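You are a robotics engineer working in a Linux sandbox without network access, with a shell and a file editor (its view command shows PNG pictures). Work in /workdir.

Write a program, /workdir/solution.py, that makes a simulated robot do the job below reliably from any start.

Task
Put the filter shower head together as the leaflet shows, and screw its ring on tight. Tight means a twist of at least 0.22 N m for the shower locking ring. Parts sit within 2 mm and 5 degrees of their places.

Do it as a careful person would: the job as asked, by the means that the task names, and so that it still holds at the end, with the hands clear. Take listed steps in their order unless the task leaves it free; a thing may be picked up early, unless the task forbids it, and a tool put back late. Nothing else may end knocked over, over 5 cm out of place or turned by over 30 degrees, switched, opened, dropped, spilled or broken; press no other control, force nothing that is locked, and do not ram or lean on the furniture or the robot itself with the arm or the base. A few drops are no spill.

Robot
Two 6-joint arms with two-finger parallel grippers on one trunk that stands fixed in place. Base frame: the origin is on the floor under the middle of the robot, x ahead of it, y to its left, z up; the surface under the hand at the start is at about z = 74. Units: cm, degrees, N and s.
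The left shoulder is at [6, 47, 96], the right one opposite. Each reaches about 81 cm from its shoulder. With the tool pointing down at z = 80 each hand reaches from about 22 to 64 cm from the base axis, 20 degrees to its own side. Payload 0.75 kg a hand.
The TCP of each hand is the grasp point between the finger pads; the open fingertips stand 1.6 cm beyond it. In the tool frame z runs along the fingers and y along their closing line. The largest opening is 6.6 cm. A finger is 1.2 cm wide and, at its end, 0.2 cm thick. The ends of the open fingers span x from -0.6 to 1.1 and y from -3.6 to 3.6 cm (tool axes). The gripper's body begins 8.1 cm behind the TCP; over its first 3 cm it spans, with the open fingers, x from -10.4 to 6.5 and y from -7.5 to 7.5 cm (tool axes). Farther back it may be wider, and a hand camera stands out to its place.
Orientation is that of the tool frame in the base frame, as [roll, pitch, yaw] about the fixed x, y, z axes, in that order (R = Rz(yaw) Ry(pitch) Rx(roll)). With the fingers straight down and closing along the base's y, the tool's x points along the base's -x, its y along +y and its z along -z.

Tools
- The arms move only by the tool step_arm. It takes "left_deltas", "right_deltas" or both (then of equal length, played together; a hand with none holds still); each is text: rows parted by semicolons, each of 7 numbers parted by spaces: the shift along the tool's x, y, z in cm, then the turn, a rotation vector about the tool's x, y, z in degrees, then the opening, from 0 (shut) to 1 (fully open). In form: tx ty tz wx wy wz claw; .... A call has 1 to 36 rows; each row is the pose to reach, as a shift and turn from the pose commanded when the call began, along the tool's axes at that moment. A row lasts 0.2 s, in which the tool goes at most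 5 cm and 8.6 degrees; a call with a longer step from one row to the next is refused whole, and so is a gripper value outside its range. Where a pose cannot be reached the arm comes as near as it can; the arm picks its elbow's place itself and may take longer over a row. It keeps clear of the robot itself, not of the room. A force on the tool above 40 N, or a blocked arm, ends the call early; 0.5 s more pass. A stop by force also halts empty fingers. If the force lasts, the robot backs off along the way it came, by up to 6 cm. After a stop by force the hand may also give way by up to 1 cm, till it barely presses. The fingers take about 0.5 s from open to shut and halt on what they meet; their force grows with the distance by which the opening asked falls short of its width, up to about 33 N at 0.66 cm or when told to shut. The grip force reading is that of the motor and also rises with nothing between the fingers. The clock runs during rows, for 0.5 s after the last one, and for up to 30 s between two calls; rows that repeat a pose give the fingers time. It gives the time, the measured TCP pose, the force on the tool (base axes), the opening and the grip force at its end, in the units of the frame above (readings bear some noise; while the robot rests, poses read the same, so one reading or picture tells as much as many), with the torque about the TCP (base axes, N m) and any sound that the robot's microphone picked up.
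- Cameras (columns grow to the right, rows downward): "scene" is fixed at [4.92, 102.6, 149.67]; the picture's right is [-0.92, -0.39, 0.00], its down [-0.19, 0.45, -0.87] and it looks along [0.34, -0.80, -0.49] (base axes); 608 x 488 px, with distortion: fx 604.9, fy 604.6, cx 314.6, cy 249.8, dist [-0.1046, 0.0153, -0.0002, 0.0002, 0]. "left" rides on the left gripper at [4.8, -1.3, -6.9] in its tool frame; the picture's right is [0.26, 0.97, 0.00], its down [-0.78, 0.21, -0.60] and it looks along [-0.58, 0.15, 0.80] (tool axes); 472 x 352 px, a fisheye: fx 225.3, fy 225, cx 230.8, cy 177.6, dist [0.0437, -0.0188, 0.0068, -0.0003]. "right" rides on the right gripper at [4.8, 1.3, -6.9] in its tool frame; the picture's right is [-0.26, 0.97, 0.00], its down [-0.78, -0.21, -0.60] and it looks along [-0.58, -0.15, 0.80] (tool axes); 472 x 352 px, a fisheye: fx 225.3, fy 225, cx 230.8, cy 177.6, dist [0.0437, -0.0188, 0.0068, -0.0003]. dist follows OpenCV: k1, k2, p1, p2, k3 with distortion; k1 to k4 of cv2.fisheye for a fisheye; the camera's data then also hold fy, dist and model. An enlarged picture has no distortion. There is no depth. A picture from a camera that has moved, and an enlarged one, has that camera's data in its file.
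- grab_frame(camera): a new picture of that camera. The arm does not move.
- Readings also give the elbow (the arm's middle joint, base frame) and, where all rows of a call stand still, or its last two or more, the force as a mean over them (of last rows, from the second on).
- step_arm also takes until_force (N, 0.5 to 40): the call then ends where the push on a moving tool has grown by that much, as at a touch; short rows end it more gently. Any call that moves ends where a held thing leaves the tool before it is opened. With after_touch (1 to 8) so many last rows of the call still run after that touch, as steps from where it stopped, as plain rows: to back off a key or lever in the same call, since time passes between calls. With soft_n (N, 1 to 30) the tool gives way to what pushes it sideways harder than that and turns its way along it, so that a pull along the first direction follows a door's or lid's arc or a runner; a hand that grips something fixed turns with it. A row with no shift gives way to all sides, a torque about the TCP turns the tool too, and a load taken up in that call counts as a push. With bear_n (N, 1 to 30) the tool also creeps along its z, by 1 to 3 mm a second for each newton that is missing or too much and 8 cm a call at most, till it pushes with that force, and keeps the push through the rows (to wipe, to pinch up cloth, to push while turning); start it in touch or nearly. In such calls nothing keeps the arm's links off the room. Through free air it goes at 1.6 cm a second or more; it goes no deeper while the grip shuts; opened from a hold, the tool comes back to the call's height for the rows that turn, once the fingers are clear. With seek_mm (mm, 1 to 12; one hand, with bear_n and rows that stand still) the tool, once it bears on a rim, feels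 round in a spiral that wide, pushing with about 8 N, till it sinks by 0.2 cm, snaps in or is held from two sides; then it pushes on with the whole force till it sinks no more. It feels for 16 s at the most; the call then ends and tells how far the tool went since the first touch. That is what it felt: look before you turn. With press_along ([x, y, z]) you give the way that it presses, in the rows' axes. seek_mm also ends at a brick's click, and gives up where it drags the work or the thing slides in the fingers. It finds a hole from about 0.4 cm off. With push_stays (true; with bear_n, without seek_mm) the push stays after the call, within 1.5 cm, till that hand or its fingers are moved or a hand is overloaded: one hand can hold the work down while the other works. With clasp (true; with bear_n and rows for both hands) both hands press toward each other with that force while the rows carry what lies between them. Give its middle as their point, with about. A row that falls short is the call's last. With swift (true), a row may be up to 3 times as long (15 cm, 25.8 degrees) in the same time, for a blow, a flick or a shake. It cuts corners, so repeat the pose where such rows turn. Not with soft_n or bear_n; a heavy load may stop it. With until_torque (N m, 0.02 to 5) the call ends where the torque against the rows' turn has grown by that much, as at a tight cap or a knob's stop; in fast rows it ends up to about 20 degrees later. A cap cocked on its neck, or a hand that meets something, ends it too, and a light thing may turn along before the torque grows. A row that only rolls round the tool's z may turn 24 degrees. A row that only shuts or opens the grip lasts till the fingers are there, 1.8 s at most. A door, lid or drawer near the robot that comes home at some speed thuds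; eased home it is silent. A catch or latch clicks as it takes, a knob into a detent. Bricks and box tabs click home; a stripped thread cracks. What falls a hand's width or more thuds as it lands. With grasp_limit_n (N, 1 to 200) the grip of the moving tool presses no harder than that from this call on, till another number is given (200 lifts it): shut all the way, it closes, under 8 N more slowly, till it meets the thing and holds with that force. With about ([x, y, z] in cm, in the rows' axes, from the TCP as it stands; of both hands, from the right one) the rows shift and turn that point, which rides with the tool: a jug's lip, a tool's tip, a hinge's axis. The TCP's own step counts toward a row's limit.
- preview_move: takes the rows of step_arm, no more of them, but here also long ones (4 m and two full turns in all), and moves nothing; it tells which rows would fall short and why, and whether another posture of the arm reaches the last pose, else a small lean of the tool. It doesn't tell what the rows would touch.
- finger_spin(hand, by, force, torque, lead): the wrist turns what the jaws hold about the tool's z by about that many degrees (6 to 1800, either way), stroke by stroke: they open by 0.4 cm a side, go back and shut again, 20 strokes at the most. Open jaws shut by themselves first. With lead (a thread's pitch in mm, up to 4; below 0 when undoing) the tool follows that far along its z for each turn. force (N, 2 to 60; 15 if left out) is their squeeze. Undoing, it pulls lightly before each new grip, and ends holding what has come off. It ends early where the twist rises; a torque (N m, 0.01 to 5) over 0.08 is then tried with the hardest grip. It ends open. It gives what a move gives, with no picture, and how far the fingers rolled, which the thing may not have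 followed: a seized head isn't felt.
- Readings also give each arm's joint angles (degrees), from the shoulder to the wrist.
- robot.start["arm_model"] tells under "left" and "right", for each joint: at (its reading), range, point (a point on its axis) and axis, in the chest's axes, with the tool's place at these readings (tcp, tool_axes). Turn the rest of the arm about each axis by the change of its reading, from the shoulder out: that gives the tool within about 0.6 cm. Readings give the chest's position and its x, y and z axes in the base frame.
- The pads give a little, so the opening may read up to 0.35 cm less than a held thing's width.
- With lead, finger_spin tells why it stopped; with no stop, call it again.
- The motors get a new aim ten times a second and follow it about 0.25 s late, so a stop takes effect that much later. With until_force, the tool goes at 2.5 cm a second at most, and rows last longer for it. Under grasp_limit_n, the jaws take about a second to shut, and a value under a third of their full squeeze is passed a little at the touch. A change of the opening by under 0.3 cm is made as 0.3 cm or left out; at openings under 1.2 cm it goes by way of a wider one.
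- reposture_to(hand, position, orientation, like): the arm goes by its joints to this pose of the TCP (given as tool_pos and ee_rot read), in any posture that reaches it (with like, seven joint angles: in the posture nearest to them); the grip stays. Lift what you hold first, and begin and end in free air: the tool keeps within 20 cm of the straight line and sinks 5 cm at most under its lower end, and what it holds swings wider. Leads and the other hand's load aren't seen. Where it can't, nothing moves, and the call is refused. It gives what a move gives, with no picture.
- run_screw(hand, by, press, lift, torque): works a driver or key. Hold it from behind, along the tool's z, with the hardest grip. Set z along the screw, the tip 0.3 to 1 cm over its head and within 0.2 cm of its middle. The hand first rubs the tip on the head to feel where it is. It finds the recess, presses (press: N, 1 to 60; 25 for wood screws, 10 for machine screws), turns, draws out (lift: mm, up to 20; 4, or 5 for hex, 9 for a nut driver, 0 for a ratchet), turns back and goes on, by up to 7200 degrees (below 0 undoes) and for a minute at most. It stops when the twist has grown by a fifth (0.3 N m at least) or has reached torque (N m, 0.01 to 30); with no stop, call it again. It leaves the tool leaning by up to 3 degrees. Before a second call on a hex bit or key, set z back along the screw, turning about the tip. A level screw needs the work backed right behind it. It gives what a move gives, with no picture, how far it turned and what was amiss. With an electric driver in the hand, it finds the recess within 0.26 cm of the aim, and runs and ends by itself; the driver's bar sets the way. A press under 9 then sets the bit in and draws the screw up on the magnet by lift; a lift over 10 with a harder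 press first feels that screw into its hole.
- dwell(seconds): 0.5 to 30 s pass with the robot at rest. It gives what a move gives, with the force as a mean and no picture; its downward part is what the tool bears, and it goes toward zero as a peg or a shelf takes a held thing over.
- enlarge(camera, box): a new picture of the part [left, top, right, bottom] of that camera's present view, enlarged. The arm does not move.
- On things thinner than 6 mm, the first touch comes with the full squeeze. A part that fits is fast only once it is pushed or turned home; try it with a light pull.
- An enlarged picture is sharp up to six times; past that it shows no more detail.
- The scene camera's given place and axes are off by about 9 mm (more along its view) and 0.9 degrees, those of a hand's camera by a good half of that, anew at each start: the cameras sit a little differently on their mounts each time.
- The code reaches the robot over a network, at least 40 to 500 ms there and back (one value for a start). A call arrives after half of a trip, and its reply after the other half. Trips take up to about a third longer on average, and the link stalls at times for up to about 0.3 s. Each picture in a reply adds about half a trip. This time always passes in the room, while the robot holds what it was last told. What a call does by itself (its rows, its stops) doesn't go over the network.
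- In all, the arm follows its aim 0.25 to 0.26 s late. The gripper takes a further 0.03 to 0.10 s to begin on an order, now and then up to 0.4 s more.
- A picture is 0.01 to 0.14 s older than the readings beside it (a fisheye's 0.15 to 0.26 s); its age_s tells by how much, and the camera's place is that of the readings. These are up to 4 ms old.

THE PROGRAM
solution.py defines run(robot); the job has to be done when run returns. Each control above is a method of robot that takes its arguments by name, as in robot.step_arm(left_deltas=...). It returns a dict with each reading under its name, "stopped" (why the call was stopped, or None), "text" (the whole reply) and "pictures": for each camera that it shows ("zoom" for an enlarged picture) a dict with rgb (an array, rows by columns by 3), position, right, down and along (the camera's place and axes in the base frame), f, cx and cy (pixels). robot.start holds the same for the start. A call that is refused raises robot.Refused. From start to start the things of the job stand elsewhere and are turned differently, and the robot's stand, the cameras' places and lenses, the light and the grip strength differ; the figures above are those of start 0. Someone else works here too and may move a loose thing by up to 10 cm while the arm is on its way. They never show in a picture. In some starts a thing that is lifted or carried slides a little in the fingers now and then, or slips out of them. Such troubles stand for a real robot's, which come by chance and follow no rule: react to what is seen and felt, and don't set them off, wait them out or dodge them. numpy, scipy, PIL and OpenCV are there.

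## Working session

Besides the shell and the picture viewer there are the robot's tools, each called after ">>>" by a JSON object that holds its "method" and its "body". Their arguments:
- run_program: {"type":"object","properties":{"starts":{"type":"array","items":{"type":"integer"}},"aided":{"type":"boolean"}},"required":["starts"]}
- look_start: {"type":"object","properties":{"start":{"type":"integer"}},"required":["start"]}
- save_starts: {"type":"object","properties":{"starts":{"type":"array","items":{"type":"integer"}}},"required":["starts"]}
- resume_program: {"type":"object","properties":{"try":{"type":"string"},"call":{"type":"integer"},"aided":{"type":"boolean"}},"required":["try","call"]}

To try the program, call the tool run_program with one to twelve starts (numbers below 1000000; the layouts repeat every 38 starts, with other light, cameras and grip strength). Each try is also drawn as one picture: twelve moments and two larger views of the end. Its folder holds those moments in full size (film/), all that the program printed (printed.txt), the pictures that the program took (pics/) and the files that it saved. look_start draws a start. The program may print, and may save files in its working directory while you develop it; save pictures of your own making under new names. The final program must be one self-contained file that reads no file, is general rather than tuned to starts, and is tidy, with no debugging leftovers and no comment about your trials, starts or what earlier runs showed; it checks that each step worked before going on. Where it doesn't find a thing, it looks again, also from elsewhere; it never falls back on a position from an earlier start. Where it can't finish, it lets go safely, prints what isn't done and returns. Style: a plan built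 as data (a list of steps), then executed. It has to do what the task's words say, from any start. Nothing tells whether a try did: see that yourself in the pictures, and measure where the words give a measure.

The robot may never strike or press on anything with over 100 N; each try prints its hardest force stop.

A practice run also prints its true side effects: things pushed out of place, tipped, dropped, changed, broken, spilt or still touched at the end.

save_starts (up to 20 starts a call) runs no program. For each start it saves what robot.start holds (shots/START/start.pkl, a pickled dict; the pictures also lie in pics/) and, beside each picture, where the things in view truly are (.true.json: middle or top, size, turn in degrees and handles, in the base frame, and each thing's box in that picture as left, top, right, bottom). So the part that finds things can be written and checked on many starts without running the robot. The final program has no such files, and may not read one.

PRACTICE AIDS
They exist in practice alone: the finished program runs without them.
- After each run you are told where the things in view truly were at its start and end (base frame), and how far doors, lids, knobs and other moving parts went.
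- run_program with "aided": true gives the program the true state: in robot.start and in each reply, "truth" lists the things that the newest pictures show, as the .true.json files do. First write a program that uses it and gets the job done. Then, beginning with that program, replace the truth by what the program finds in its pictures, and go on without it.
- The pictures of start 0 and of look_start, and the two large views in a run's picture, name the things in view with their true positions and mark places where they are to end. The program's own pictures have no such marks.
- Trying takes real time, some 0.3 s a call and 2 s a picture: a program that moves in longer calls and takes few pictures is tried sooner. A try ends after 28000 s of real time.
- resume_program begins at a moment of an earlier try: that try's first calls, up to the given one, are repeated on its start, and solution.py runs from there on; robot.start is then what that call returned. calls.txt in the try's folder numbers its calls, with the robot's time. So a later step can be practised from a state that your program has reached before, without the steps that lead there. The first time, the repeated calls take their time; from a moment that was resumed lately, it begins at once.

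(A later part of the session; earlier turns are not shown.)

```bash
cd /workdir; ls; wc -l src/*; ls runs | tail -20
```

```text
data.py
dev.py
exp_base.py
fits.pkl
fits2.pkl
kin0.py
lay.py
mont.py
pics
runs
shots
shw.py
solution.py
src
start0
t1.py
t10.py
t11.py
t12.py
t13.py
t14.py
t15.py
t16.py
t17.py
t18.py
t2.py
t3.py
t4.py
t5.py
t6.py
t7.py
t8.py
t9.py
vis0.py
x1.py
x2.py
x3.py
x4.py
x5.py
x6.py
   92 src/a_geom.py
  196 src/b_arm.py
  323 src/c_vision.py
  262 src/d_plan.py
  400 src/e_job.py
   89 src/z_dev.py
 1362 total
011_start18
011_start3
011_start4
011_start8
012_start116
012_start2
012_start40
012_start78
013_start0
013_start18
013_start2
013_start5
014_start0
014_start18
014_start2
014_start5
015_start0
015_start18
015_start2
015_start5
```

```bash
cd /workdir; cat src/a_geom.py src/b_arm.py src/z_dev.py
```

```text
"""Put the filter shower head together and screw its locking ring on tight.

Units are cm, degrees, N and s.  A pose is a 4x4 matrix in the base frame.
"""
from copy import copy
from dataclasses import dataclass
from itertools import product

import cv2
import numpy as np
from scipy.optimize import least_squares
from scipy.spatial.transform import Rotation


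class Trouble(Exception):
    """A step did not work out."""


# ---------------------------------------------------------------- geometry

UP = np.array([0.0, 0.0, 1.0])
norm = np.linalg.norm
inv = np.linalg.inv


def unit(v):
    return v / norm(v, axis=-1, keepdims=True)


def pose(place=(0, 0, 0), axes=np.eye(3)):
    T = np.eye(4)
    T[:3, :3], T[:3, 3] = axes, place
    return T


def shift(x=0.0, y=0.0, z=0.0):
    return pose((x, y, z))


def turn(axis, degrees):
    i, j = {"x": (1, 2), "y": (2, 0), "z": (0, 1)}[axis]
    T = np.eye(4)
    T[i, i] = T[j, j] = np.cos(np.radians(degrees))
    T[j, i] = np.sin(np.radians(degrees))
    T[i, j] = -T[j, i]
    return T


def twist(step):
    """The pose for a shift and a rotation vector."""
    return pose(step[:3], Rotation.from_rotvec(step[3:], degrees=True).as_matrix())


def step_between(A, B):
    """Shift and rotation vector that lead from A to B, in A's axes."""
    D = inv(A) @ B
    return np.r_[D[:3, 3], Rotation.from_matrix(D[:3, :3]).as_rotvec(degrees=True)]


def stood(T, axis=UP):
    """T turned about its origin, the short way, till its z lies along axis."""
    across = np.cross(T[:3, 2], axis)
    spin = across * angle(T[:3, 2], axis) / max(norm(across), 1e-9)
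    return pose(T[:3, 3], Rotation.from_rotvec(spin, degrees=True).as_matrix() @ T[:3, :3])


def angle(a, b):
    return np.degrees(np.arccos(np.clip(unit(a) @ unit(b), -1, 1)))


def apply(T, points):
    return np.asarray(points) @ T[:3, :3].T + T[:3, 3]


def apart(A, B):
    """Level distance between two poses."""
    return norm(A[:2, 3] - B[:2, 3])


def backed(tool, by):
    return tool @ shift(z=-by)


def raised(T, by):
    return shift(z=by) @ T


def cheapest(options):
    """Of tuples that begin with a cost, the one with the least."""
    return min(options, key=lambda option: option[0])


# -------------------------------------------------------------------- arms

SHOULDER = {"left": np.array([6.0, 47.0, 96.0]), "right": np.array([6.0, -47.0, 96.0])}
UPPER_ARM, FOREARM, HAND, ELBOW_SET = 30.594, 30.0, 20.0, 11.31
FULL_OPENING = 6.6
SAG = np.array([0.03, 0.5, 0.0, 0.25, 0.0, -0.18])
PLAY = np.array([0.15, 1.1, 0.38, 0.15, 0.21, 0.18])
FINGERS_DOWN = turn("y", 180)


def forward(side, q):
    """Tool pose for base, shoulder, elbow, forearm roll, wrist pitch and spin."""
    return (shift(*SHOULDER[side]) @ turn("z", q[0]) @ turn("y", q[1] + ELBOW_SET)
            @ shift(z=UPPER_ARM) @ turn("y", q[2] - ELBOW_SET) @ shift(z=FOREARM)
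            @ turn("z", q[3]) @ turn("y", q[4]) @ turn("z", q[5]) @ shift(z=HAND))


def inverse(side, T):
    wrist = T[:3, 3] - HAND * T[:3, 2] - SHOULDER[side]
    span = min(norm(wrist), UPPER_ARM + FOREARM - 1e-3)
    base = np.degrees(np.arctan2(wrist[1], wrist[0]))
    slope = np.degrees(np.arctan2(norm(wrist[:2]), wrist[2]))
    rise, fall = (np.degrees(np.arccos((a * a + span * span - b * b) / (2 * a * span)))
                  for a, b in ((UPPER_ARM, FOREARM), (FOREARM, UPPER_ARM)))
    W = (turn("z", base) @ turn("y", slope + fall)).T[:3, :3] @ T[:3, :3]
    wrist_joints = np.arctan2(W[1, 2], W[0, 2]), np.arccos(W[2, 2]), np.arctan2(W[2, 1], -W[2, 0])
    return np.r_[base, slope - rise - ELBOW_SET, rise + fall + ELBOW_SET, np.degrees(wrist_joints)]


def camera_pose(picture):
    U, _, V = np.linalg.svd(np.array([picture[k] for k in ("right", "down", "along")]).T)
    return pose(picture["position"], U @ V)


class Arm:
    """One arm with its camera; takes and gives poses freed of the readings' errors."""

    def __init__(self, robot, side):
        self.robot, self.side = robot, side
        self.error = np.zeros(6)
        self.sightings = []
        self.play = PLAY.copy()
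        self.claw = 1.0
        self.read(robot.start)
        self.way = np.zeros(6)
        self.command = self.joints - SAG
        self.lens = robot.start["pictures"][side]
        self.mount = inv(self.pose) @ camera_pose(self.lens)

    def read(self, reply):
        axes = Rotation.from_euler("xyz", reply[self.side + "_ee_rot"], degrees=True).as_matrix()
        self.joints = inverse(self.side, pose(reply[self.side + "_tool_pos"], axes))
        self.opening = reply[self.side + "_opening"]

    def lose_command(self):
        self.way = np.zeros(6)
        self.command = self.joints

    @property
    def pose(self):
        return forward(self.side, self.joints + self.error)

    def solve(self, T):
        return inverse(self.side, T) - self.error

    def strain(self, T):
        """Degrees by which a pose lies outside the joints' comfortable ranges."""
        q = self.solve(T)
        low, high = (-90, -40, 36, -80, 12, -165), (90, 68, 150, 80, 122, 165)
        beyond = max(0, norm(T[:3, 3] - HAND * T[:3, 2] - SHOULDER[self.side]) - 60)
        return np.maximum(np.maximum(low - q, q - high), 0).sum() + 10 * beyond

    def reach(self, points):
        return norm(np.asarray(points)[..., :2] - SHOULDER[self.side][:2], axis=-1)

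    def calibrate(self, seen, height, place=(np.nan, np.nan)):
        """Learn the joints' zero errors from a thing that is known to stand level; gives its pose anew."""
        self.sightings.append((self.joints, inv(self.pose) @ seen, np.r_[place, height]))

        def misfit(error):
            out = [error / 2.0]
            for joints, in_tool, known in self.sightings:
                T = forward(self.side, joints + error) @ in_tool
                out += [np.degrees(T[:2, 2]) / 0.6, np.nan_to_num(T[:3, 3] - known) / 0.25]
            return np.concatenate(out)

        self.error = least_squares(misfit, self.error, loss="soft_l1", f_scale=2).x
        return self.pose @ self.sightings[-1][1]

    def path(self, targets, pace):
        """Joint readings along straight lines through the targets."""
        here, out = self.joints, []
        for target in targets:
            there = self.solve(target)
            A, B = forward(self.side, here), forward(self.side, there)
            rows = max(norm(B[:3, 3] - A[:3, 3]) / pace, abs(there[5] - here[5]) / 7.5,
                       norm(step_between(A, B)[3:]) / 7.5, 1)
            for s in np.linspace(0, 1, int(np.ceil(rows)) + 1)[1:]:
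                T = forward(self.side, here + s * (there - here))
                T[:3, 3] = A[:3, 3] + s * (B[:3, 3] - A[:3, 3])
                out.append(inverse(self.side, T))
            here = there
        return out

    def send(self, commands, **options):
        """Play joint commands as rows of step_arm."""
        poses = [forward(self.side, self.command)]
        for q in commands:
            A = poses[-1]
            step = step_between(A, forward(self.side, q))
            parts = int(max(norm(step[:3]) / 4.9, norm(step[3:]) / 8.4)) + 1
            poses += [A @ twist(step * (i + 1) / parts) for i in range(parts)]
        for first in range(0, len(poses) - 1, 36):
            rows = [np.r_[step_between(poses[first], T), self.claw] for T in poses[first + 1:first + 37]]
            text = ";".join(" ".join(f"{value:.3f}" for value in row) for row in rows)
            reply = self.robot.step_arm(**{self.side + "_deltas": text}, **options)
            self.read(reply)
            if reply["stopped"]:
                self.lose_command()
                return reply["stopped"]
        self.command = commands[-1]
        return None

    def move(self, *targets, pace=3.5, rest=2, opening=None, free=True):
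        """Go through the targets, leading each joint by its friction; gives the shortfall."""
        if opening is not None:
            self.claw = opening / FULL_OPENING
        start = last = self.joints
        commands = []
        for q in self.path(targets, pace):
            moving = abs(q - last) > 0.04
            self.way = np.where(moving, np.sign(q - last), self.way)
            last = np.where(moving, q, last)
            commands.append(last - SAG + self.way * self.play)
        stopped = self.send(commands + commands[-1:] * rest)
        if stopped:
            raise Trouble(f"the {self.side} arm was stopped: {stopped}")
        if free:
            if abs(last - start).max() < 3:
                self.play = np.clip(self.play + 0.25 * self.way * (last - self.joints), 0.8 * PLAY, 1.2 * PLAY)
            self.command = self.joints - SAG + self.way * self.play
        return targets[-1][:3, 3] - self.pose[:3, 3]

    def settle(self, target, within=0.04, **options):
        """Come to rest at the target; the light wrist joints make up the last sideways error."""
        miss = self.move(target, rest=3, **options)
        for _ in range(4):
            here = self.pose
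            along = miss @ here[:3, 2]
            across = miss - along * here[:3, 2]
            if abs(along) > 0.12 or norm(across) > 0.25:
                miss = self.move(target, rest=3)
            elif norm(across) > within:
                wrist = here @ shift(z=-HAND)
                self.move(stood(wrist, unit(target[:3, 3] - wrist[:3, 3])) @ shift(z=HAND))
                miss = target[:3, 3] - self.pose[:3, 3]
            else:
                break
        return miss

    def grip(self, opening, **options):
        self.claw = opening / FULL_OPENING
        self.send([self.command] * 3, **options)
        return self.opening

    def box_around(self, point, radius):
        """The part of the fisheye picture that shows a ball around a point."""
        v = apply(inv(self.pose @ self.mount), point)
        off = np.radians(angle(v, UP))
        bend = 1 + self.lens["dist"] @ off ** np.array([2, 4, 6, 8])
        middle = self.lens["f"] * off * bend * unit(v[:2]) + (self.lens["cx"], self.lens["cy"])
        half = min(self.lens["f"] * radius / norm(v), 150)
        size = np.array(self.lens["rgb"].shape[1::-1])
        middle = np.clip(middle, half, size - half)
        return [int(c) for c in np.r_[middle - half, middle + half]]

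    def look(self, box):
        picture = self.robot.enlarge(camera=self.side, box=box)["pictures"]["zoom"]
        return View(picture, self.pose @ self.mount)

    def view(self, point, radius):
        return self.look(self.box_around(point, radius)).mask_fingers(self.pose, self.opening)

    def wide_view(self):
        return self.look([50, 0, 420, 240]).mask_fingers(self.pose, self.opening)

    def calibrate_camera(self):
        """Learn from the open fingers where the camera sits; tells whether they showed well."""
        view = self.look([110, 50, 350, 230])
        view.camera = self.mount
        tool, score = find_fingers(view, self.opening)
        if score > 0.8:
            self.mount = inv(tool) @ self.mount
        return score > 0.8



# ======== development only
import pickle, time, traceback
class Recorder:
    def __init__(s, robot):
        s._r = robot; s.Refused = robot.Refused; s.start = robot.start; s.log = []; s.notes = []; s.clock = robot.start['clock']; s.out = open('trace.txt', 'w')
    def __getattr__(s, name):
        def call(**k):
            r = getattr(s._r, name)(**k)
            s.log.append((name, k, r)); s.clock = r.get('clock', s.clock)
            if r.get('stopped') or name not in ('step_arm', 'enlarge'): s.say(name, r['text'][:420].replace('\n', ' | ') if name != 'step_arm' else r['stopped'])
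            return r
        return call
    def say(s, *a):
        s.out.write(f'{len(s.log) - 1:3d} {s.clock:6.1f} ' + ' '.join(str(np.round(x, 2)) if isinstance(x, (np.ndarray, float)) else str(x) for x in a) + '\n'); s.out.flush()
    def note(s, kind, **k):
        s.notes.append((len(s.log) - 1, kind, k))
    def save(s):
        pickle.dump((s.start, s.log), open('log.pkl', 'wb'))
        pickle.dump(s.notes, open('notes.pkl', 'wb')); s.out.close()
def truth(rec):
    th = {t['name'].split()[-1]: t for t in rec.start['truth']}
    out = {}
    for k in SHAPES:
        if k not in th: continue
        t = th[k]; s = SHAPES[k]; T = pose(t['centre']) @ shift(z=-(s.top + s.foot) / 2)
        if k == 'body': T = T @ turn('z', t['yaw']) @ shift(7.6)
        out[k] = T
    b = th['board']
    return out, shift(*b['centre'][:2], BOARD_TOP) @ turn('z', (b['yaw'] + 45) % 90 - 45)
def instrument(rec):
    np.set_printoptions(suppress=True, linewidth=200)
    def wrap(cls, name, after):
        f = getattr(cls, name)
        def g(*a, **k):
            r = f(*a, **k); after(r, *a, **k); return r
        setattr(cls, name, g)
    def nm(shape): return next((k for k, v in SHAPES.items() if v.circles == shape.circles), 'stack')
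    def located(r, v, shape, guess, *a, **k):
        rec.note('fit', name=nm(shape), shape=(shape.circles, shape.solids), T=r[0], q=r[1], camera=v.camera, guess=guess, args=a, kw=k, free=np.packbits(v.free), cover=[((c.circles, c.solids), T) for c, T in v.cover], pic=getattr(v, 'pic', None), tool=getattr(v, 'tool', None))
        rec.say('   fit', nm(shape), float(r[1]), r[0][:3, 3], np.degrees(r[0][:2, 2]).round(1), 'moved', r[0][:3, 3] - guess[:3, 3])
    wrap(View, 'locate', located)
    def looked(v, arm, box):
        v.pic = len(rec.log) - 1; v.tool = arm.pose; rec.note('look', side=arm.side, joints=arm.joints, error=arm.error, mount=arm.mount, opening=arm.opening)
    wrap(Arm, 'look', looked)
    wrap(Arm, 'move', lambda r, arm, *t, **k: rec.say('      move', arm.side[0], t[-1][:3, 3].round(1), 'miss', r, 'q', arm.joints.round(0), '' if k.get('free', True) else rec.log[-1][2][arm.side + '_contact_force']))
    wrap(Arm, 'grip', lambda r, arm, o, **k: rec.say('   grip', arm.side, float(o), '->', r, rec.log[-1][2][arm.side + '_grip_force']))
    wrap(Arm, 'calibrate', lambda r, arm, *a: rec.say('   calib', arm.side, arm.error, r[:3, 3], np.degrees(r[:2, 2]).round(1)))
    wrap(Job, 'see_load', lambda r, job: rec.say('   held', job.load.name, job.load.in_hand[:3, 3], np.degrees(job.load.in_hand[:2, 2]).round(1)))
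    wrap(Arm, 'calibrate_camera', lambda r, arm: rec.say('mount', arm.side, r, arm.mount[:3, 3]))
    wrap(Job, 'choose', lambda r, job, c, arms, name: rec.say('choose', name, r[0].side, r[1:]))
    wrap(World, 'choose_lie', lambda r, w: rec.say('LIE', float(r[0]), r[1][:3, 3], float(np.degrees(np.arctan2(r[1][1, 0], r[1][0, 0]))), w.in_the_way(r[1])))
    wrap(Job, 'look_in_cup', lambda r, job, arm, name: (rec.say('SEAT', name, name in job.world.seated), told(rec)))
    wrap(Job, 'put_down', lambda r, job: rec.say('PUTDOWN'))
    wrap(Job, 'find_things', lambda r, job: rec.say('FOUND', {k: T[:3, 3].round(1).tolist() for k, T in job.world.things.items()}))
    def gw(name, after):
        f = globals()[name]
        def g(*a, **k):
            r = f(*a, **k); after(r, *a, **k); return r
        globals()[name] = g
    gw('find_handle', lambda r, v, cup: (rec.say('   handle', float(r[1]), float(np.degrees(np.arctan2(r[0][1, 0], r[0][0, 0])))), rec.note('handle', pic=v.pic, camera=v.camera, T=r[0], q=r[1], free=np.packbits(v.free), cover=[])))
    gw('find_board', lambda r, v: rec.say('   board', float(r[1]), r[0][:3, 3], np.degrees(r[0][:2, 2]).round(1)))
    gw('find_spots', lambda r, v, b: rec.note('spots', pic=v.pic, camera=v.camera, board=b, spots=r, free=np.packbits(v.free), cover=[]))
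    f0 = View.snap
    def snap(v, e, T, reaches, *a):
        r = f0(v, e, T, reaches, *a)
        if reaches[0] == 24: rec.say('   hsnap', float(r[1]), r[0][:3, 3] - T[:3, 3])
        return r
    View.snap = snap
    J = []
    wrap(Job, '__init__', lambda r, job, robot: J.append(job))
    def settled(r, arm, *a, **k):
        job = J[0]
        if job.load and job.load.arm is arm:
            H = job.load.in_hand; v = job.see_load(); B, q = v.locate(job.world.shape('body'), job.world.things['body'], 0.3, (0,), (), 30)
            rec.say('ALIGN', job.load.name, float(q), (arm.pose @ job.load.in_hand)[:3, 3] - B[:3, 3], 'in tool', ((arm.pose @ job.load.in_hand)[:3, 3] - B[:3, 3]) * (1, 1, 0) @ arm.pose[:3, :2]); job.load.in_hand = H
    wrap(Arm, 'settle', settled)
    def tr(s, why): Exception.__init__(s, why); rec.say('TROUBLE', why)
    Trouble.__init__ = tr
def told(rec):
    for n, k, r in rec.log[::-1]:
        if r.get('pictures') and r.get('truth'):
            rec.say('TRUTH', ' '.join('%s%s/%s/%s' % (t['name'].split()[-1][:2], t['centre'][:2], t['tilt'], t['foot_top_z'][1]) for t in r['truth'] if t['name'].split()[-1] in SHAPES)); return
_run = run
def run(robot):
    rec = Recorder(robot); instrument(rec)
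    try: _run(rec)
    except Exception: print(traceback.format_exc()[-700:])
    rec.save()
```

```bash
cd /workdir; cat src/c_vision.py
```

```text
# ------------------------------------------------------------------ seeing

@dataclass
class Shape:
    """A round thing; z runs along its axis, from its main top face."""
    circles: list           # sharp edges: (radius, z)
    solids: list            # what blocks the view: (inner radius, outer radius, lowest z, highest z)

    @property
    def radius(self):
        return max(solid[1] for solid in self.solids)

    @property
    def foot(self):
        return min(solid[2] for solid in self.solids)

    @property
    def top(self):
        return max(solid[3] for solid in self.solids)


SHAPES = {
    "strainer": Shape([(2.07, -0.04), (2.07, -0.42), (1.8, 0), (0.5, 1.3), (0.38, 1.44)],
                      [(0, 2.07, -0.42, -0.04), (0, 0.5, 0, 1.3), (0, 0.38, 0, 1.44)]),
    "filter": Shape([(2.08, -0.02), (2.08, -2.15), (0.7, 0.86), (0.6, 0.96), (0.69, 0)],
                    [(0, 2.08, -2.15, -0.02), (0, 0.69, 0, 0.86), (0, 0.6, 0, 0.96), (0, 2, -2.2, -2)]),
    "seal": Shape([(2.53, -0.02), (2.53, -0.21), (1.82, -0.04), (1.77, -0.64)],
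                  [(1.82, 2.53, -0.21, -0.02), (1.77, 2.16, -0.64, -0.21), (1.9, 2.1, -0.8, 0)]),
    "plate": Shape([(2.53, -0.02), (2.53, -0.28), (0.7, 0.97), (0.69, 0)],
                   [(0, 2.53, -0.28, -0.02), (0, 0.69, 0, 0.97), (0, 1.7, -0.8, -0.2)]),
    "ring": Shape([(2.14, -0.02), (2.9, 0), (2.96, -0.27), (2.94, -1.94)],
                  [(2.14, 2.9, -0.2, -0.02), (2.6, 2.94, -1.94, -0.27), (2.65, 2.85, -1.96, 0)]),
    "body": Shape([(2.15, -0.1), (2.25, 0), (2.46, 0), (2.55, -0.12), (2.81, -1.2), (2.9, -1.36)],
                  [(2.15, 2.55, -1.2, -0.12), (2.25, 2.46, -0.12, 0), (2.15, 2.89, -4.6, -1.36)]),
}
HANDLE_END, HANDLE_AXIS = 18.0, -2.3
TABLE, BOARD_TOP = 74.0, 75.2
BOARD_HALF = np.array([14.0, 22.0])
CELL = 0.25
GROUND = np.dstack(np.meshgrid(np.arange(6, 80, CELL), np.arange(-50, 50, CELL), indexing="ij"))


def finger_corners(opening, side, back=-1.0):
    """A finger as a wedge in the tool frame: four corners at its tip, four farther back."""
    tip = np.array([[0.87, 0.0, 1.6], [-0.13, 0.0, 1.6], [0.87, 0.17, 1.6], [-0.13, 0.17, 1.6]])
    flare = np.array([[0.2, 0.0, -1], [-0.33, 0.08, -1], [0.2, 0.44, -1], [-0.33, 0.44, -1]])
    return (np.vstack([tip, tip + flare * (1.6 - back)]) + (0, opening / 2, 0)) * (1, side, 1)


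def gradients(image):
    return cv2.Sobel(image, -1, 1, 0, scale=1 / 8), cv2.Sobel(image, -1, 0, 1, scale=1 / 8)


def edge_tensor(image):
    """Per pixel: the edge's direction as a doubled angle (two values), and its energy."""
    gx, gy = gradients(image)
    return np.dstack([(gx * gx - gy * gy).sum(2), 2 * (gx * gy).sum(2), (gx * gx + gy * gy).sum(2)])


def sample(image, pixels):
    grid = pixels.reshape(-1, pixels.shape[-2], 2).astype(np.float32)
    return cv2.remap(image, grid, None, cv2.INTER_LINEAR).reshape(pixels.shape[:-1] + image.shape[2:])


class View:
    """An enlarged picture and the pose of its camera."""

    def __init__(self, picture, camera):
        self.rgb, self.camera = picture["rgb"], camera
        self.f, self.middle = picture["f"], np.array([picture["cx"], picture["cy"]]) - 0.5
        lab = cv2.cvtColor(self.rgb.astype(np.float32) / 255, cv2.COLOR_RGB2Lab)
        self.lab = cv2.GaussianBlur(lab, (0, 0), 0.8)
        self.tint = self.lab[..., 1:] / (self.lab[..., :1] + 16)
        self.tensor = edge_tensor(self.lab * np.float32([1, 1.5, 1.5]))
        self.free = np.zeros(self.rgb.shape[:2], np.uint8)
        self.free[3:-3, 3:-3] = 1
        self.cover = []

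    @property
    def eye(self):
        return self.camera[:3, 3]

    def pixels(self, points):
        v = (points - self.eye) @ self.camera[:3, :3]
        return self.f * v[..., :2] / np.maximum(v[..., 2:], 0.1) + self.middle

    def from_above(self, image, height):
        """A picture's values over GROUND."""
        return sample(image, self.pixels(np.dstack([GROUND, np.full(GROUND.shape[:2], height)])))

    def mask_fingers(self, tool, opening):
        for side in (-1, 1):
            corners = self.pixels(apply(tool, finger_corners(opening, side, -4)))
            hull = cv2.convexHull(np.round(corners).astype(np.int32))
            cv2.fillConvexPoly(self.free, hull, 0)
            cv2.polylines(self.free, [hull], True, 0, 9)
        return self

    def hidden(self, points, shape, T):
        """Which points the shape at T hides from the camera."""
        local, eye = apply(inv(T), points), apply(inv(T), self.eye)
        slope = (eye - local)[:, :2] / (eye - local)[:, 2:]
        nearest = -(local[:, :2] * slope).sum(1) / (slope * slope).sum(1)
        out = np.zeros(len(points), bool)
        for inner, outer, bottom, top in shape.solids:
            low, high = np.maximum(bottom - local[:, 2], 0), top - local[:, 2]
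            least, first, last = (norm(local[:, :2] + slope * rise[:, None], axis=1)
                                  for rise in (np.clip(nearest, low, high), low, high))
            out |= (high > low + 0.004) & (least < outer - 0.004) & (np.maximum(first, last) > inner + 0.004)
        return out

    def outline(self, shape, T, count=72):
        """Points on the edges that the camera can see, and the edges' directions there."""
        points, along = [], []
        for radius, z in shape.circles:
            a = np.linspace(0, 2 * np.pi, count if radius > 1.2 else count // 2, endpoint=False)
            points.append(np.c_[radius * np.cos(a), radius * np.sin(a), 0 * a + z])
            along.append(np.c_[-np.sin(a), np.cos(a), 0 * a])
        points, along = apply(T, np.vstack(points)), np.vstack(along) @ T[:3, :3].T
        seen = ~np.any([self.hidden(points, *thing) for thing in [(shape, T)] + self.cover], axis=0)
        return points[seen], along[seen]

    def nearest_edges(self, points, along, reach):
        """For each point: its normal in the picture, the way to the best edge, and how good that is."""
        at = self.pixels(points)
        normal = unit(self.pixels(points + 0.01 * along) - at)[:, ::-1] * (1, -1)
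        offsets = np.arange(-reach - 1.0, reach + 2.0)
        line = at[:, None] + normal[:, None] * offsets[:, None]
        tensor = sample(self.tensor, line)
        nx, ny = normal.T[:, :, None]
        energy = np.maximum(tensor[..., 0] * (nx * nx - ny * ny) + tensor[..., 1] * 2 * nx * ny, 0)
        before, here, after = (np.sqrt(energy[:, i:len(offsets) - 2 + i]) for i in range(3))
        way = offsets[1:-1] + 0.5 * (before - after) / np.minimum(before - 2 * here + after, -1e-6)
        way = np.clip(way, -2 * reach, 2 * reach)
        worth = energy[:, 1:-1] / (tensor[:, 1:-1, 2] + 4) * np.exp(-2 * (way / reach) ** 2)
        worth *= (here >= before) & (here > after) & (sample(self.free, line)[:, 1:-1] > 0)
        best = np.arange(len(points)), worth.argmax(1)
        return normal, way[best], worth[best]

    def snap(self, edges, T, reaches, stiffness, upright=0.0):
        """Move T till edges(T) lie on the picture's edges; gives it and the share that match."""
        score = 0.0
        for reach in reaches:
            points, along = edges(T)
            free = sample(self.free, self.pixels(points)[None])[0] > 0 if len(points) else []
            if np.sum(free) < 20:
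                return T, 0.0
            points, along = points[free], along[free]
            normal, way, worth = self.nearest_edges(points, along, reach)
            at, lever = self.pixels(points), np.radians(points - T[:3, 3])
            moves = list(np.eye(3)) + [np.cross(axis, lever) for axis in np.eye(3)]
            A = np.array([((self.pixels(points + 1e-3 * m) - at) * normal).sum(1) / 1e-3 for m in moves])
            lean = np.r_[0, 0, 0, np.degrees(np.cross(T[:3, 2], UP))]
            pull = upright * np.array([0, 0, 0, 1, 1, 0])
            step = np.linalg.solve((A * worth) @ A.T + np.diag(stiffness + pull), (A * worth) @ way + pull * lean)
            T = pose(T[:3, 3] + step[:3], twist(step)[:3, :3] @ T[:3, :3])
            score = worth.sum() / max(len(worth), 0.5 * len(free))
        return T, score

    def scan(self, shape, guess, spread, depths, tilts):
        """Poses around the guess, best first, by sliding the outline over the picture's edges."""
        cell, ray, distance = 0.08, unit(guess[:3, 3] - self.eye), norm(guess[:3, 3] - self.eye)
        plane = stood(pose(guess[:3, 3]), -ray)
        half, whole = int(3.4 / cell), int((3.4 + spread) / cell)
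        x, y = np.meshgrid(*[np.arange(-whole, whole + 1) * cell] * 2)
        grid = self.pixels(apply(plane, np.dstack([x, y, 0 * x])))
        soft = cv2.GaussianBlur(self.lab, (0, 0), 0.4 * cell * self.f / distance)
        tensor = edge_tensor(sample(soft, grid) * np.float32([1, 1.5, 1.5]))
        field = tensor[..., :2] / (tensor[..., 2:] + 16) * sample(self.free, grid)[..., None]

        def flat(points):
            way = points - self.eye
            return way @ plane[:3, :2] / (way @ ray)[:, None] * distance / cell

        found = []
        leans = [turn("z", a) @ turn("x", t) @ turn("z", -a) for t in tilts for a in range(0, 360, 45)]
        for T in [guess @ lean for lean in leans] or [guess]:
            points, along = self.outline(shape, T, 120)
            for depth in depths if len(points) else ():
                at = flat(points + depth * ray)
                tx, ty = unit(flat(points + depth * ray + 0.01 * along) - at).T
                column, row = np.clip(np.round(at).astype(int) + half, 0, 2 * half).T
                stencil = np.zeros((2 * half + 1, 2 * half + 1, 2), np.float32)
                np.add.at(stencil, (row, column), np.c_[ty * ty - tx * tx, -2 * tx * ty])
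                _, score, _, peak = cv2.minMaxLoc(cv2.matchTemplate(field, stencil, cv2.TM_CCORR))
                spot = apply(plane, np.r_[np.add(peak, half - whole) * cell, 0])
                place = self.eye + (spot - self.eye) * (1 + depth / distance)
                found.append((score / len(points), pose(place, T[:3, :3])))
        return [T for _, T in sorted(found, key=lambda entry: -entry[0])]

    def locate(self, shape, guess, spread, depths, tilts=(), upright=0.0, possible=lambda T: True):
        """The shape's pose near the guess, and the share of its edges that the picture shows."""
        starts = list(filter(possible, self.scan(shape, guess, spread, depths, ())))[:3]
        if tilts:
            starts += list(filter(possible, self.scan(shape, guess, spread, depths, tilts)))[:5]
        fits = [self.snap(lambda T: self.outline(shape, T), start, (6, 5, 4, 3, 3, 2, 2, 2),
                          np.repeat([5, 0.002], 3), upright) for start in starts]
        return max((fit for fit in fits if possible(fit[0])), key=lambda fit: fit[1], default=(guess, 0.0))

    def colours_fit(self, name, T):
        """Only the seal is red, and only the filter has a blue knob."""
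        a = np.linspace(0, 2 * np.pi, 24)
        face, knob = (np.median(sample(self.tint, self.pixels(apply(T, points))[None])[0], axis=0)
                      for points in (np.c_[r * np.cos(a), r * np.sin(a), 0 * a + z] for r, z in ((2, 0), (0.3, 0.96))))
        return name == "body" or (face[0] > 0.3, knob[1] < -0.25) == (name == "seal", name == "filter")


def finger_edges(opening):
    """Points on the open fingers' silhouettes (tool frame), their directions and each finger's middle."""
    points, along, middles = [], [], []
    for side in (-1, 1):
        corner = finger_corners(opening, side)
        for a, b, count in ((2, 6, 24), (0, 1, 16), (1, 5, 24)):
            points.append(corner[a] + np.linspace(0.1, 0.9, count)[:, None] * (corner[b] - corner[a]))
            along += [unit(corner[b] - corner[a])] * count
            middles += [corner.mean(0)] * count
    return np.vstack(points), np.array(along), np.array(middles)


def find_fingers(view, opening):
    """The tool's pose in a view whose camera is given in the tool frame, and how well it fits."""
    points, along, middles = finger_edges(opening)
    at = view.pixels(points)
    out = unit(view.pixels(points + 0.01 * along) - at)[:, ::-1] * (1, -1)
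    out *= np.sign(((at - view.pixels(middles)) * out).sum(1))[:, None]
    light = np.log(np.maximum(view.lab[..., 0], 0) + 15)
    across = np.arange(-1.5, 1.51, 0.1)
    best, T = -np.inf, np.eye(4)
    for depth in across[::3]:
        shifts = apply(pose(axes=view.camera[:3, :3]), [(x, y, depth) for x in across for y in across])
        at = view.pixels(points + shifts[:, None])
        score = np.minimum(sample(light, at + 4 * out) - sample(light, at - 4 * out), 0.6).mean(1)
        if score.max() > best:
            best, T = score.max(), pose(shifts[score.argmax()])
    for reaches, turning in (((8, 5, 3), 1e5), ((5, 4, 3, 3, 3, 3, 3), 0.05)):
        T, score = view.snap(lambda T: (apply(T, points), along @ T[:3, :3].T), T, reaches, np.repeat([5, turning], 3))
    return T, score


def handle_edges(T, eye):
    """Points on the silhouette of the body's handle, which lies along -x, and their directions."""
    x = np.linspace(4.5, 15, 40)
    radius = np.interp(x, (4, 7, 9.8, 10, 15), (0.9, 1.05, 1.15, 1.28, 1.3))
    axis = apply(T, np.c_[-x, 0 * x, 0 * x + HANDLE_AXIS])
    aside = radius[:, None] * unit(np.cross(T[:3, 0], axis - eye))
    return np.vstack([axis + aside, axis - aside]), np.tile(T[:3, 0], (2 * len(x), 1))


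def find_handle(view, cup):
    """The body's pose with the way that its handle points, and how well that fits."""
    reach = max(2, round(0.4 * view.f / norm(cup[:3, 3] - view.eye)))
    poses = [pose(cup[:3, 3]) @ turn("z", yaw) for yaw in np.arange(0, 360, 0.75)]
    return max(((T, view.nearest_edges(*handle_edges(T, view.eye), reach)[2].mean()) for T in poses),
               key=lambda fit: fit[1])


def inside_board(board, points):
    """How far inside the board's edge points lie."""
    local = (np.asarray(points)[..., :2] - board[:2, 3]) @ board[:2, :2]
    return (BOARD_HALF - abs(local)).min(-1)


def board_edges(T, eye):
    """Points on the board's silhouette and their directions."""
    points, along = [], []
    for axis, side in product((0, 1), (-1, 1)):
        edge = np.zeros((60, 3))
        side_shows = side * apply(inv(T), eye)[axis] > BOARD_HALF[axis]
        edge[:, axis] = side * (BOARD_HALF[axis] - (0 if side_shows else 0.1))
        edge[:, 1 - axis] = np.linspace(-0.95, 0.95, 60) * BOARD_HALF[1 - axis]
        edge[:, 2] = (TABLE - BOARD_TOP) * side_shows
        points.append(apply(T, edge))
        along += [T[:3, 1 - axis]] * 60
    return np.vstack(points), np.array(along)


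def find_board(view):
    """The pose of the green board's top, and how well it fits."""
    seen = view.from_above(view.free, BOARD_TOP) > 0
    redness = view.tint[..., 0]
    level = np.percentile(view.from_above(redness, BOARD_TOP)[seen], 8)
    green = np.clip((level + 0.17 - redness) / 0.17, 0, 1) * (view.lab[..., 0] > 15)
    field = np.clip(view.from_above(green, BOARD_TOP) - 0.65, -0.2, 0.2) * seen
    patch = GROUND[:160, :220] - GROUND[80, 110]
    fits = []
    for yaw in range(-15, 16, 3):
        stencil = np.where(inside_board(turn("z", yaw), patch) > 0, 1, 0).astype(np.float32)
        _, score, _, (column, row) = cv2.minMaxLoc(cv2.matchTemplate(field, stencil, cv2.TM_CCORR))
        fits.append((-score, shift(*GROUND[row + 80, column + 110], BOARD_TOP) @ turn("z", yaw)))
    sketch = copy(view)
    sketch.tensor = edge_tensor(np.dstack([16 * green] * 3))
    return sketch.snap(lambda T: board_edges(T, view.eye), cheapest(fits)[1], (16, 12, 9, 6, 4, 3, 3, 2),
                       np.full(6, 0.2))


def find_spots(view, board, count=12):
    """Places where something round differs in colour from the board and the table, clearest first."""
    tint, seen = view.from_above(view.tint, BOARD_TOP), view.from_above(view.free, BOARD_TOP) > 0
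    inside = inside_board(board, GROUND)
    ahead = abs((GROUND - board[:2, 3]) @ board[:2, 0])
    on, off = seen & (inside > 2), seen & (inside < -2) & (ahead < BOARD_HALF[0])
    if not (on.any() and off.any()):
        return []
    green, wood = np.median(tint[on], axis=0), np.median(tint[off], axis=0)
    share = np.clip((tint - green) @ (wood - green) / norm(wood - green) ** 2, inside < -1.8, inside < 1.0)
    odd = np.minimum(norm(tint - green - share[..., None] * (wood - green), axis=2), 0.12) * seen

    x, y = np.meshgrid(*[np.arange(-5.5, 5.6, CELL)] * 2)
    radius, bearing = np.hypot(x, y), np.degrees(np.arctan2(y, x))

    def sectors(inner, outer):
        kernels = [(radius > inner) & (radius < outer) & ((bearing - start) % 360 < 45) for start in range(0, 360, 45)]
        return np.sort([cv2.filter2D(odd, -1, np.float32(kernel / kernel.sum())) for kernel in kernels], axis=0)

    score = sectors(1.2, 2.8)[:4].mean(0) - sectors(3.8, 5.5)[2:6].mean(0)
    score *= np.where(ahead < BOARD_HALF[0] + 3.5, 1, 0.4) * (inside > -16) * seen
    spots = []
    while len(spots) < count and score.max() > 0.02:
        spots.append(np.r_[GROUND[np.unravel_index(score.argmax(), score.shape)], BOARD_TOP])
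        score[norm(GROUND - spots[-1][:2], axis=2) < 3.8] = 0
    return spots
```

```bash
cd /workdir; cat src/d_plan.py
```

```text
# ---------------------------------------------------------------- planning

LEAFLET_LEAN = np.radians(28)
PLATFORM_EDGE, PLATFORM_TOP = 18.3, 83.0
UPRIGHT_REACH = 56.5
IMPOSSIBLE = 100


@dataclass
class Handling:
    """How a thing is gripped and where it goes; heights are those of its main top face over the rim."""
    tip: tuple              # where the fingertips go, in the thing's frame
    width: float
    approach: float         # opening on the way to it
    squeeze: float
    tilt: float = 0         # how far the hand may lean from its axis when it is put in
    release: float = 0      # height at which it is let go
    seat: float = 0         # height at which it ends
    pad: float = 0.3        # where on the pads it lies, along the tool's x
    wall: float = 0         # radius of its wall, if it is pinched by that


HANDLING = {
    "strainer": Handling((0, 0, 0.3), 1.0, 2.6, 20, 12, -1.7, -3.58),
    "filter": Handling((0, 0, 0.2), 1.4, 3.0, 20, 32, -1.1, -1.3),
    "seal": Handling((0, 0, -0.5), 0.75, 2.2, 12, 22, 0.4, 0.3, wall=2.1),
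    "plate": Handling((0, 0, 0.25), 1.4, 3.0, 20, 32, 0.7, 0.7),
    "ring": Handling((0, 0, -1.3), 5.9, 6.6, 15, 32, 1.2, 1.6, pad=0.1),
    "body": Handling((-5.5, 0, HANDLE_AXIS - 1.5), 2.3, 5.2, 33),
    "handle": Handling((-14.0, 0, HANDLE_AXIS - 1.5), 2.6, 5.6, 33),
}


def hand_balls(tool, opening):
    """The hand as balls: middles in the base frame and radii; the first two are the fingertips."""
    fingers = [(x, side * (opening / 2 + out), z, r)
               for x, out, z, r in ((0.35, -0.1, 1.1, 0.5), (0.3, -0.1, 0.2, 0.9), (0.2, 0.1, -1.2, 1.3),
                                    (0.1, 0.4, -3.2, 1.8), (0, 0.3, -5.8, 2.1)) for side in (-1, 1)]
    rail = [(0, y, -10.4, 2.3) for y in (-5.4, -2.7, 0, 2.7, 5.4)]
    rest = [(5, 0, -8.3, 2.4), (-4.5, 0, -11, 2.6), (-8, 0, -10.8, 2.7), (0, 0, -15, 3.6), (0, 0, -20, 3.8)]
    balls = np.array(fingers + rail + rest)
    return apply(tool, balls[:, :3]), balls[:, 3]


def posts(name, T):
    """A thing as upright cylinders: x, y, radius, top."""
    shape = SHAPES[name]
    out = [(*T[:2, 3], shape.radius, T[2, 3] + shape.top + shape.radius * norm(T[:2, 2]) / 2)]
    if name == "body":
        out += [(*(T[:2, 3] - x * T[:2, 0]), 1.4, T[2, 3] + HANDLE_AXIS + 1.3)
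                for x in np.linspace(3.5, HANDLE_END - 1, 10)]
    return np.array(out)


def room_between(ones, others):
    return (norm(ones[:, None, :2] - others[:, :2], axis=2) - ones[:, None, 2] - others[:, 2]).min()


def gap_beyond(sideways, upward):
    """Distance from a solid that ends at a side and at a top."""
    return np.hypot(np.maximum(sideways, 0), np.maximum(upward, 0)) + np.minimum(np.maximum(sideways, upward), 0)


def excess(value):
    return max(value, 0.0)


def grip_pose(name, T, spin, tilt):
    how = HANDLING[name]
    tip = shift(*how.tip) @ shift(z=0.5 * abs(np.sin(np.radians(tilt))))
    return T @ tip @ turn("z", spin) @ shift(y=how.wall) @ turn("y", -tilt) @ FINGERS_DOWN @ shift(-how.pad, 0, -1.6)


class World:
    """Where things are believed to be, and the choice of grips and places."""

    def __init__(self, left, right):
        self.left, self.right = left, right
        self.board = None
        self.things = {}
        self.seated = {}
        self.kept_free = None

    def shape(self, name):
        """A thing's shape; the body's includes what is in it."""
        layers = [(SHAPES[name], 0)] + [(SHAPES[part], up) for part, up in self.seated.items() if name == "body"]
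        return Shape([(radius, z + up) for shape, up in layers for radius, z in shape.circles],
                     [(*solid[:2], solid[2] + up, solid[3] + up) for shape, up in layers for solid in shape.solids])

    def ground(self, point):
        return np.interp(inside_board(self.board, point), (-2.5, 0.5), (TABLE, BOARD_TOP))

    def resting(self, name, place):
        return shift(*place[:2], self.ground(place) - SHAPES[name].foot)

    def can_lie(self, name, T):
        """Whether a thing can rest at a pose, neither sunk into anything nor in the air."""
        body = self.things.get("body")
        if name != "body" and body is not None and apart(T, body) < 2.5:
            return HANDLING[name].seat - 0.9 < T[2, 3] - body[2, 3] < 4.5
        return -1.2 < T[2, 3] - self.resting(name, T[:3, 3])[2, 3] < 2.2

    def obstacles(self, *but):
        return np.vstack([posts(name, T) for name, T in self.things.items() if name not in but] + [np.zeros(4)])

    def board_grid(self, step):
        x, y = (np.arange(3 - half, half - 2.9, step) for half in BOARD_HALF)
        return apply(self.board, [(a, b, 0) for a in x for b in y])

    # -- how good a pose of the hand is

    def crowding(self, tool, opening, obstacles):
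        """A penalty for a hand that comes near anything."""
        middle, radius = hand_balls(tool, opening)
        z = middle[:, 2]
        sideways = norm(middle[:, None, :2] - obstacles[:, :2], axis=2) - obstacles[:, 2]
        things = gap_beyond(sideways, z[:, None] - obstacles[:, 3]).min(1) - radius
        ground = z - np.where(inside_board(self.board, middle) > 0, BOARD_TOP, TABLE) - radius
        ground[:4] += (1.2, 1.2, 0.8, 0.8)
        beyond = (middle[:, :2] - self.board[:2, 3]) @ self.board[:2, 0] - BOARD_HALF[0]
        leaflet = (z - TABLE) * np.sin(LEAFLET_LEAN) - (beyond - 1.5) * np.cos(LEAFLET_LEAN) - radius
        platform = gap_beyond(middle[:, 0] - PLATFORM_EDGE, z - PLATFORM_TOP) - radius + 0.5
        gaps = things, ground, leaflet + 0.3 * np.maximum(1 - leaflet, 0), platform
        return 10 * sum(excess(1.2 - gap.min()) ** 2 for gap in gaps)

    def effort(self, arm, tool, opening, obstacles):
        """How awkward it is for the arm to come to this pose along the tool's axis."""
        strain = arm.strain(tool) or arm.strain(backed(tool, 8))
        if strain > 0:
            return IMPOSSIBLE + strain
        spin = arm.solve(tool)[5]
        return abs(spin) / 80 + abs(spin - arm.joints[5]) / 240 + sum(
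            self.crowding(backed(tool, by), width, obstacles) / 2 for by, width in ((0, opening), (3.5, FULL_OPENING)))

    def viewpoint(self, arm, point, distance):
        """A pose near the arm's present one from which its camera looks steeply down on a point."""
        outward = np.degrees(np.arctan2(*(point - SHOULDER[arm.side])[1::-1]))
        obstacles, options = self.obstacles(), []
        for tilt, spin in product((0, 12, 24, 36), range(0, 360, 15)):
            tool = backed(pose(point) @ turn("z", outward) @ turn("y", -tilt) @ turn("z", spin) @ FINGERS_DOWN, distance)
            slant = angle((tool @ arm.mount)[:3, 3] - point, UP)
            cost = IMPOSSIBLE * arm.strain(tool) + self.crowding(tool, FULL_OPENING, obstacles)
            options.append((cost + excess(slant - 22) / 5 + tilt / 30 + norm(arm.solve(tool) - arm.joints) / 100, tool))
        return cheapest(options)[1]

    # -- the parts

    def set_down(self, arm, name, in_hand, place, obstacles):
        """The cheapest way to bring a held part to a place: its cost and its pose there."""
        options = [place @ turn("z", spin) for spin in range(0, 360, 15)]
        return cheapest((self.effort(arm, T @ inv(in_hand), HANDLING[name].approach, obstacles), T) for T in options)

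    def put_in(self, arm, name, in_hand, slack=0):
        """Like set_down, for the part's place in the body."""
        how = HANDLING[name]
        place = raised(self.things["body"], how.release)
        cost, T = self.set_down(arm, name, in_hand, place, self.obstacles(name, "body"))
        return cost + IMPOSSIBLE * (angle(in_hand[:3, 2], -UP) > how.tilt + slack), T

    def free_places(self, name):
        """Free places on the board from which the right hand can take a part and put it in."""
        obstacles, options, places = self.obstacles(name), [], []
        if self.kept_free is not None:
            obstacles = np.vstack([obstacles, posts("body", self.kept_free)])
        for point in self.board_grid(1.5):
            T = self.resting(name, point)
            room, stretch = room_between(posts(name, T), obstacles), self.right.reach(point) - UPRIGHT_REACH
            if room > 1.8 and stretch < HANDLING[name].tilt / 5:
                edge = excess(5.5 - inside_board(self.board, point))
                options.append((excess(3.5 - room) + edge + excess(stretch) / 3 + self.left.reach(point) / 8, T))
        for _, T in sorted(options, key=lambda option: option[0]):
            if all(apart(T, other) > 4 for other in places):
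                places.append(T)
        return places[:8]

    def put_aside(self, arm, name, in_hand, places):
        """Like set_down, for the best of some places."""
        obstacles = self.obstacles(name)
        ways = [self.set_down(arm, name, in_hand, place, obstacles) for place in places]
        return cheapest([(cost + rank / 4, T) for rank, (cost, T) in enumerate(ways)] + [(2 * IMPOSSIBLE, None)])

    def choose_grip(self, arms, name):
        """The cost, arm, spin and tilt with which to take a part."""
        T = self.things[name]
        obstacles = self.obstacles(name, "body") if apart(T, self.things["body"]) < 2 else self.obstacles(name)
        places, options = self.free_places(name), []
        for arm, tilt in product(arms, (0, 10, 20, 30, 37, -10, -20)):
            cost, spin = cheapest((self.effort(arm, grip_pose(name, T, spin, tilt), HANDLING[name].approach, obstacles),
                                   spin) for spin in range(0, 360, 15))
            if cost < IMPOSSIBLE:
                in_hand = inv(grip_pose(name, np.eye(4), 0, tilt))
                onward = self.put_in(arm, name, in_hand)[0] if self.kept_free is None else IMPOSSIBLE
                cost += onward if onward < 10 else 10 + self.put_aside(arm, name, in_hand, places)[0]
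            options.append((cost + abs(tilt) / 8, arm, spin, tilt))
        return cheapest(options)

    # -- the body

    def choose_hold(self, body):
        """The left hand's grip on the handle, clear of the right hand as that turns over the cup."""
        ring = raised(body, HANDLING["ring"].seat - 0.8)
        turning = [hand_balls(grip_pose("ring", ring, spin, 0), FULL_OPENING) for spin in range(0, 360, 20)]
        others, sizes = (np.concatenate(column) for column in zip(*turning))
        options = []
        for spin, tilt in product((0, 180), range(-30, 31, 10)):
            tool = grip_pose("handle", body, spin, tilt)
            middle, radius = hand_balls(tool, HANDLING["handle"].width)
            gap = (norm(middle[:, None] - others, axis=2) - sizes - radius[:, None]).min()
            cost = self.effort(self.left, tool, HANDLING["handle"].approach, np.zeros((1, 4)))
            options.append((cost + excess(3.2 - gap) ** 2 + abs(tilt) / 30, self.left, spin, tilt))
        return cheapest(options)

    def lie(self, body, slack=0):
        """How badly the body would lie at a pose for being filled."""
        cup, grip = body[:3, 3], apply(body, HANDLING["handle"].tip)
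        stretch = self.right.reach(cup) - UPRIGHT_REACH
        cup_inside, grip_inside = inside_board(self.board, [cup, grip])
        if max(stretch, 3.6 - cup_inside, -grip_inside) > slack:
            return IMPOSSIBLE
        return (excess(stretch + 2) + excess(self.left.reach(cup) - 57) / 3 + excess(self.left.reach(grip) - 52) / 2
                + excess(5.5 - cup_inside) ** 2 / 2 + excess(2.5 - grip_inside))

    def body_lies_well(self):
        body = self.things["body"]
        return self.lie(body, 2 if self.seated else 0.8) < IMPOSSIBLE and self.choose_hold(body)[0] < 8

    def rooms(self, body):
        """How far each loose part is from the body at a pose."""
        outline = posts("body", body)
        return {name: room_between(outline, posts(name, T)) for name, T in self.things.items() if name != "body"}

    def in_the_way(self, body):
        return [name for name, room in self.rooms(body).items() if room < 1.4]

    def choose_carry(self, arms, target):
        """The grip with which to carry the body to a pose."""
        obstacles = self.obstacles("body", *self.in_the_way(target))
        return cheapest((sum(self.effort(arm, grip_pose("body", T, spin, tilt), HANDLING["body"].approach, obstacles)
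                             for T in (self.things["body"], target)) + abs(tilt) / 20, arm, spin, tilt)
                        for arm, spin, tilt in product(arms, (0, 180), range(-30, 31, 10)))

    def choose_lie(self):
        """The cost and pose of the best place for the body."""
        body, options = self.things["body"], []
        points = self.board_grid(1.0)
        for point, yaw in product(points[self.right.reach(points) < UPRIGHT_REACH], range(-180, 1, 10)):
            T = self.resting("body", point) @ turn("z", yaw)
            cost = self.lie(T) + apart(T, body) / 20 + angle(T[:3, 0], body[:3, 0]) / 90
            if cost < IMPOSSIBLE:
                options.append((cost + sum(4 if room < 1.4 else excess(3 - room) ** 2
                                           for room in self.rooms(T).values()), T))
        best, tried = (IMPOSSIBLE, body), []
        for cost, T in sorted(options, key=lambda option: option[0]):
            if cost > best[0] - 1 or len(tried) > 60:
                break
            if all(apart(T, other) > 2.5 or angle(T[:3, 0], other[:3, 0]) > 15 for other in tried):
                tried.append(T)
                cost += self.choose_hold(T)[0] + self.choose_carry((self.left, self.right), T)[0]
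                best = cheapest([best, (cost, T)])
        return best
```

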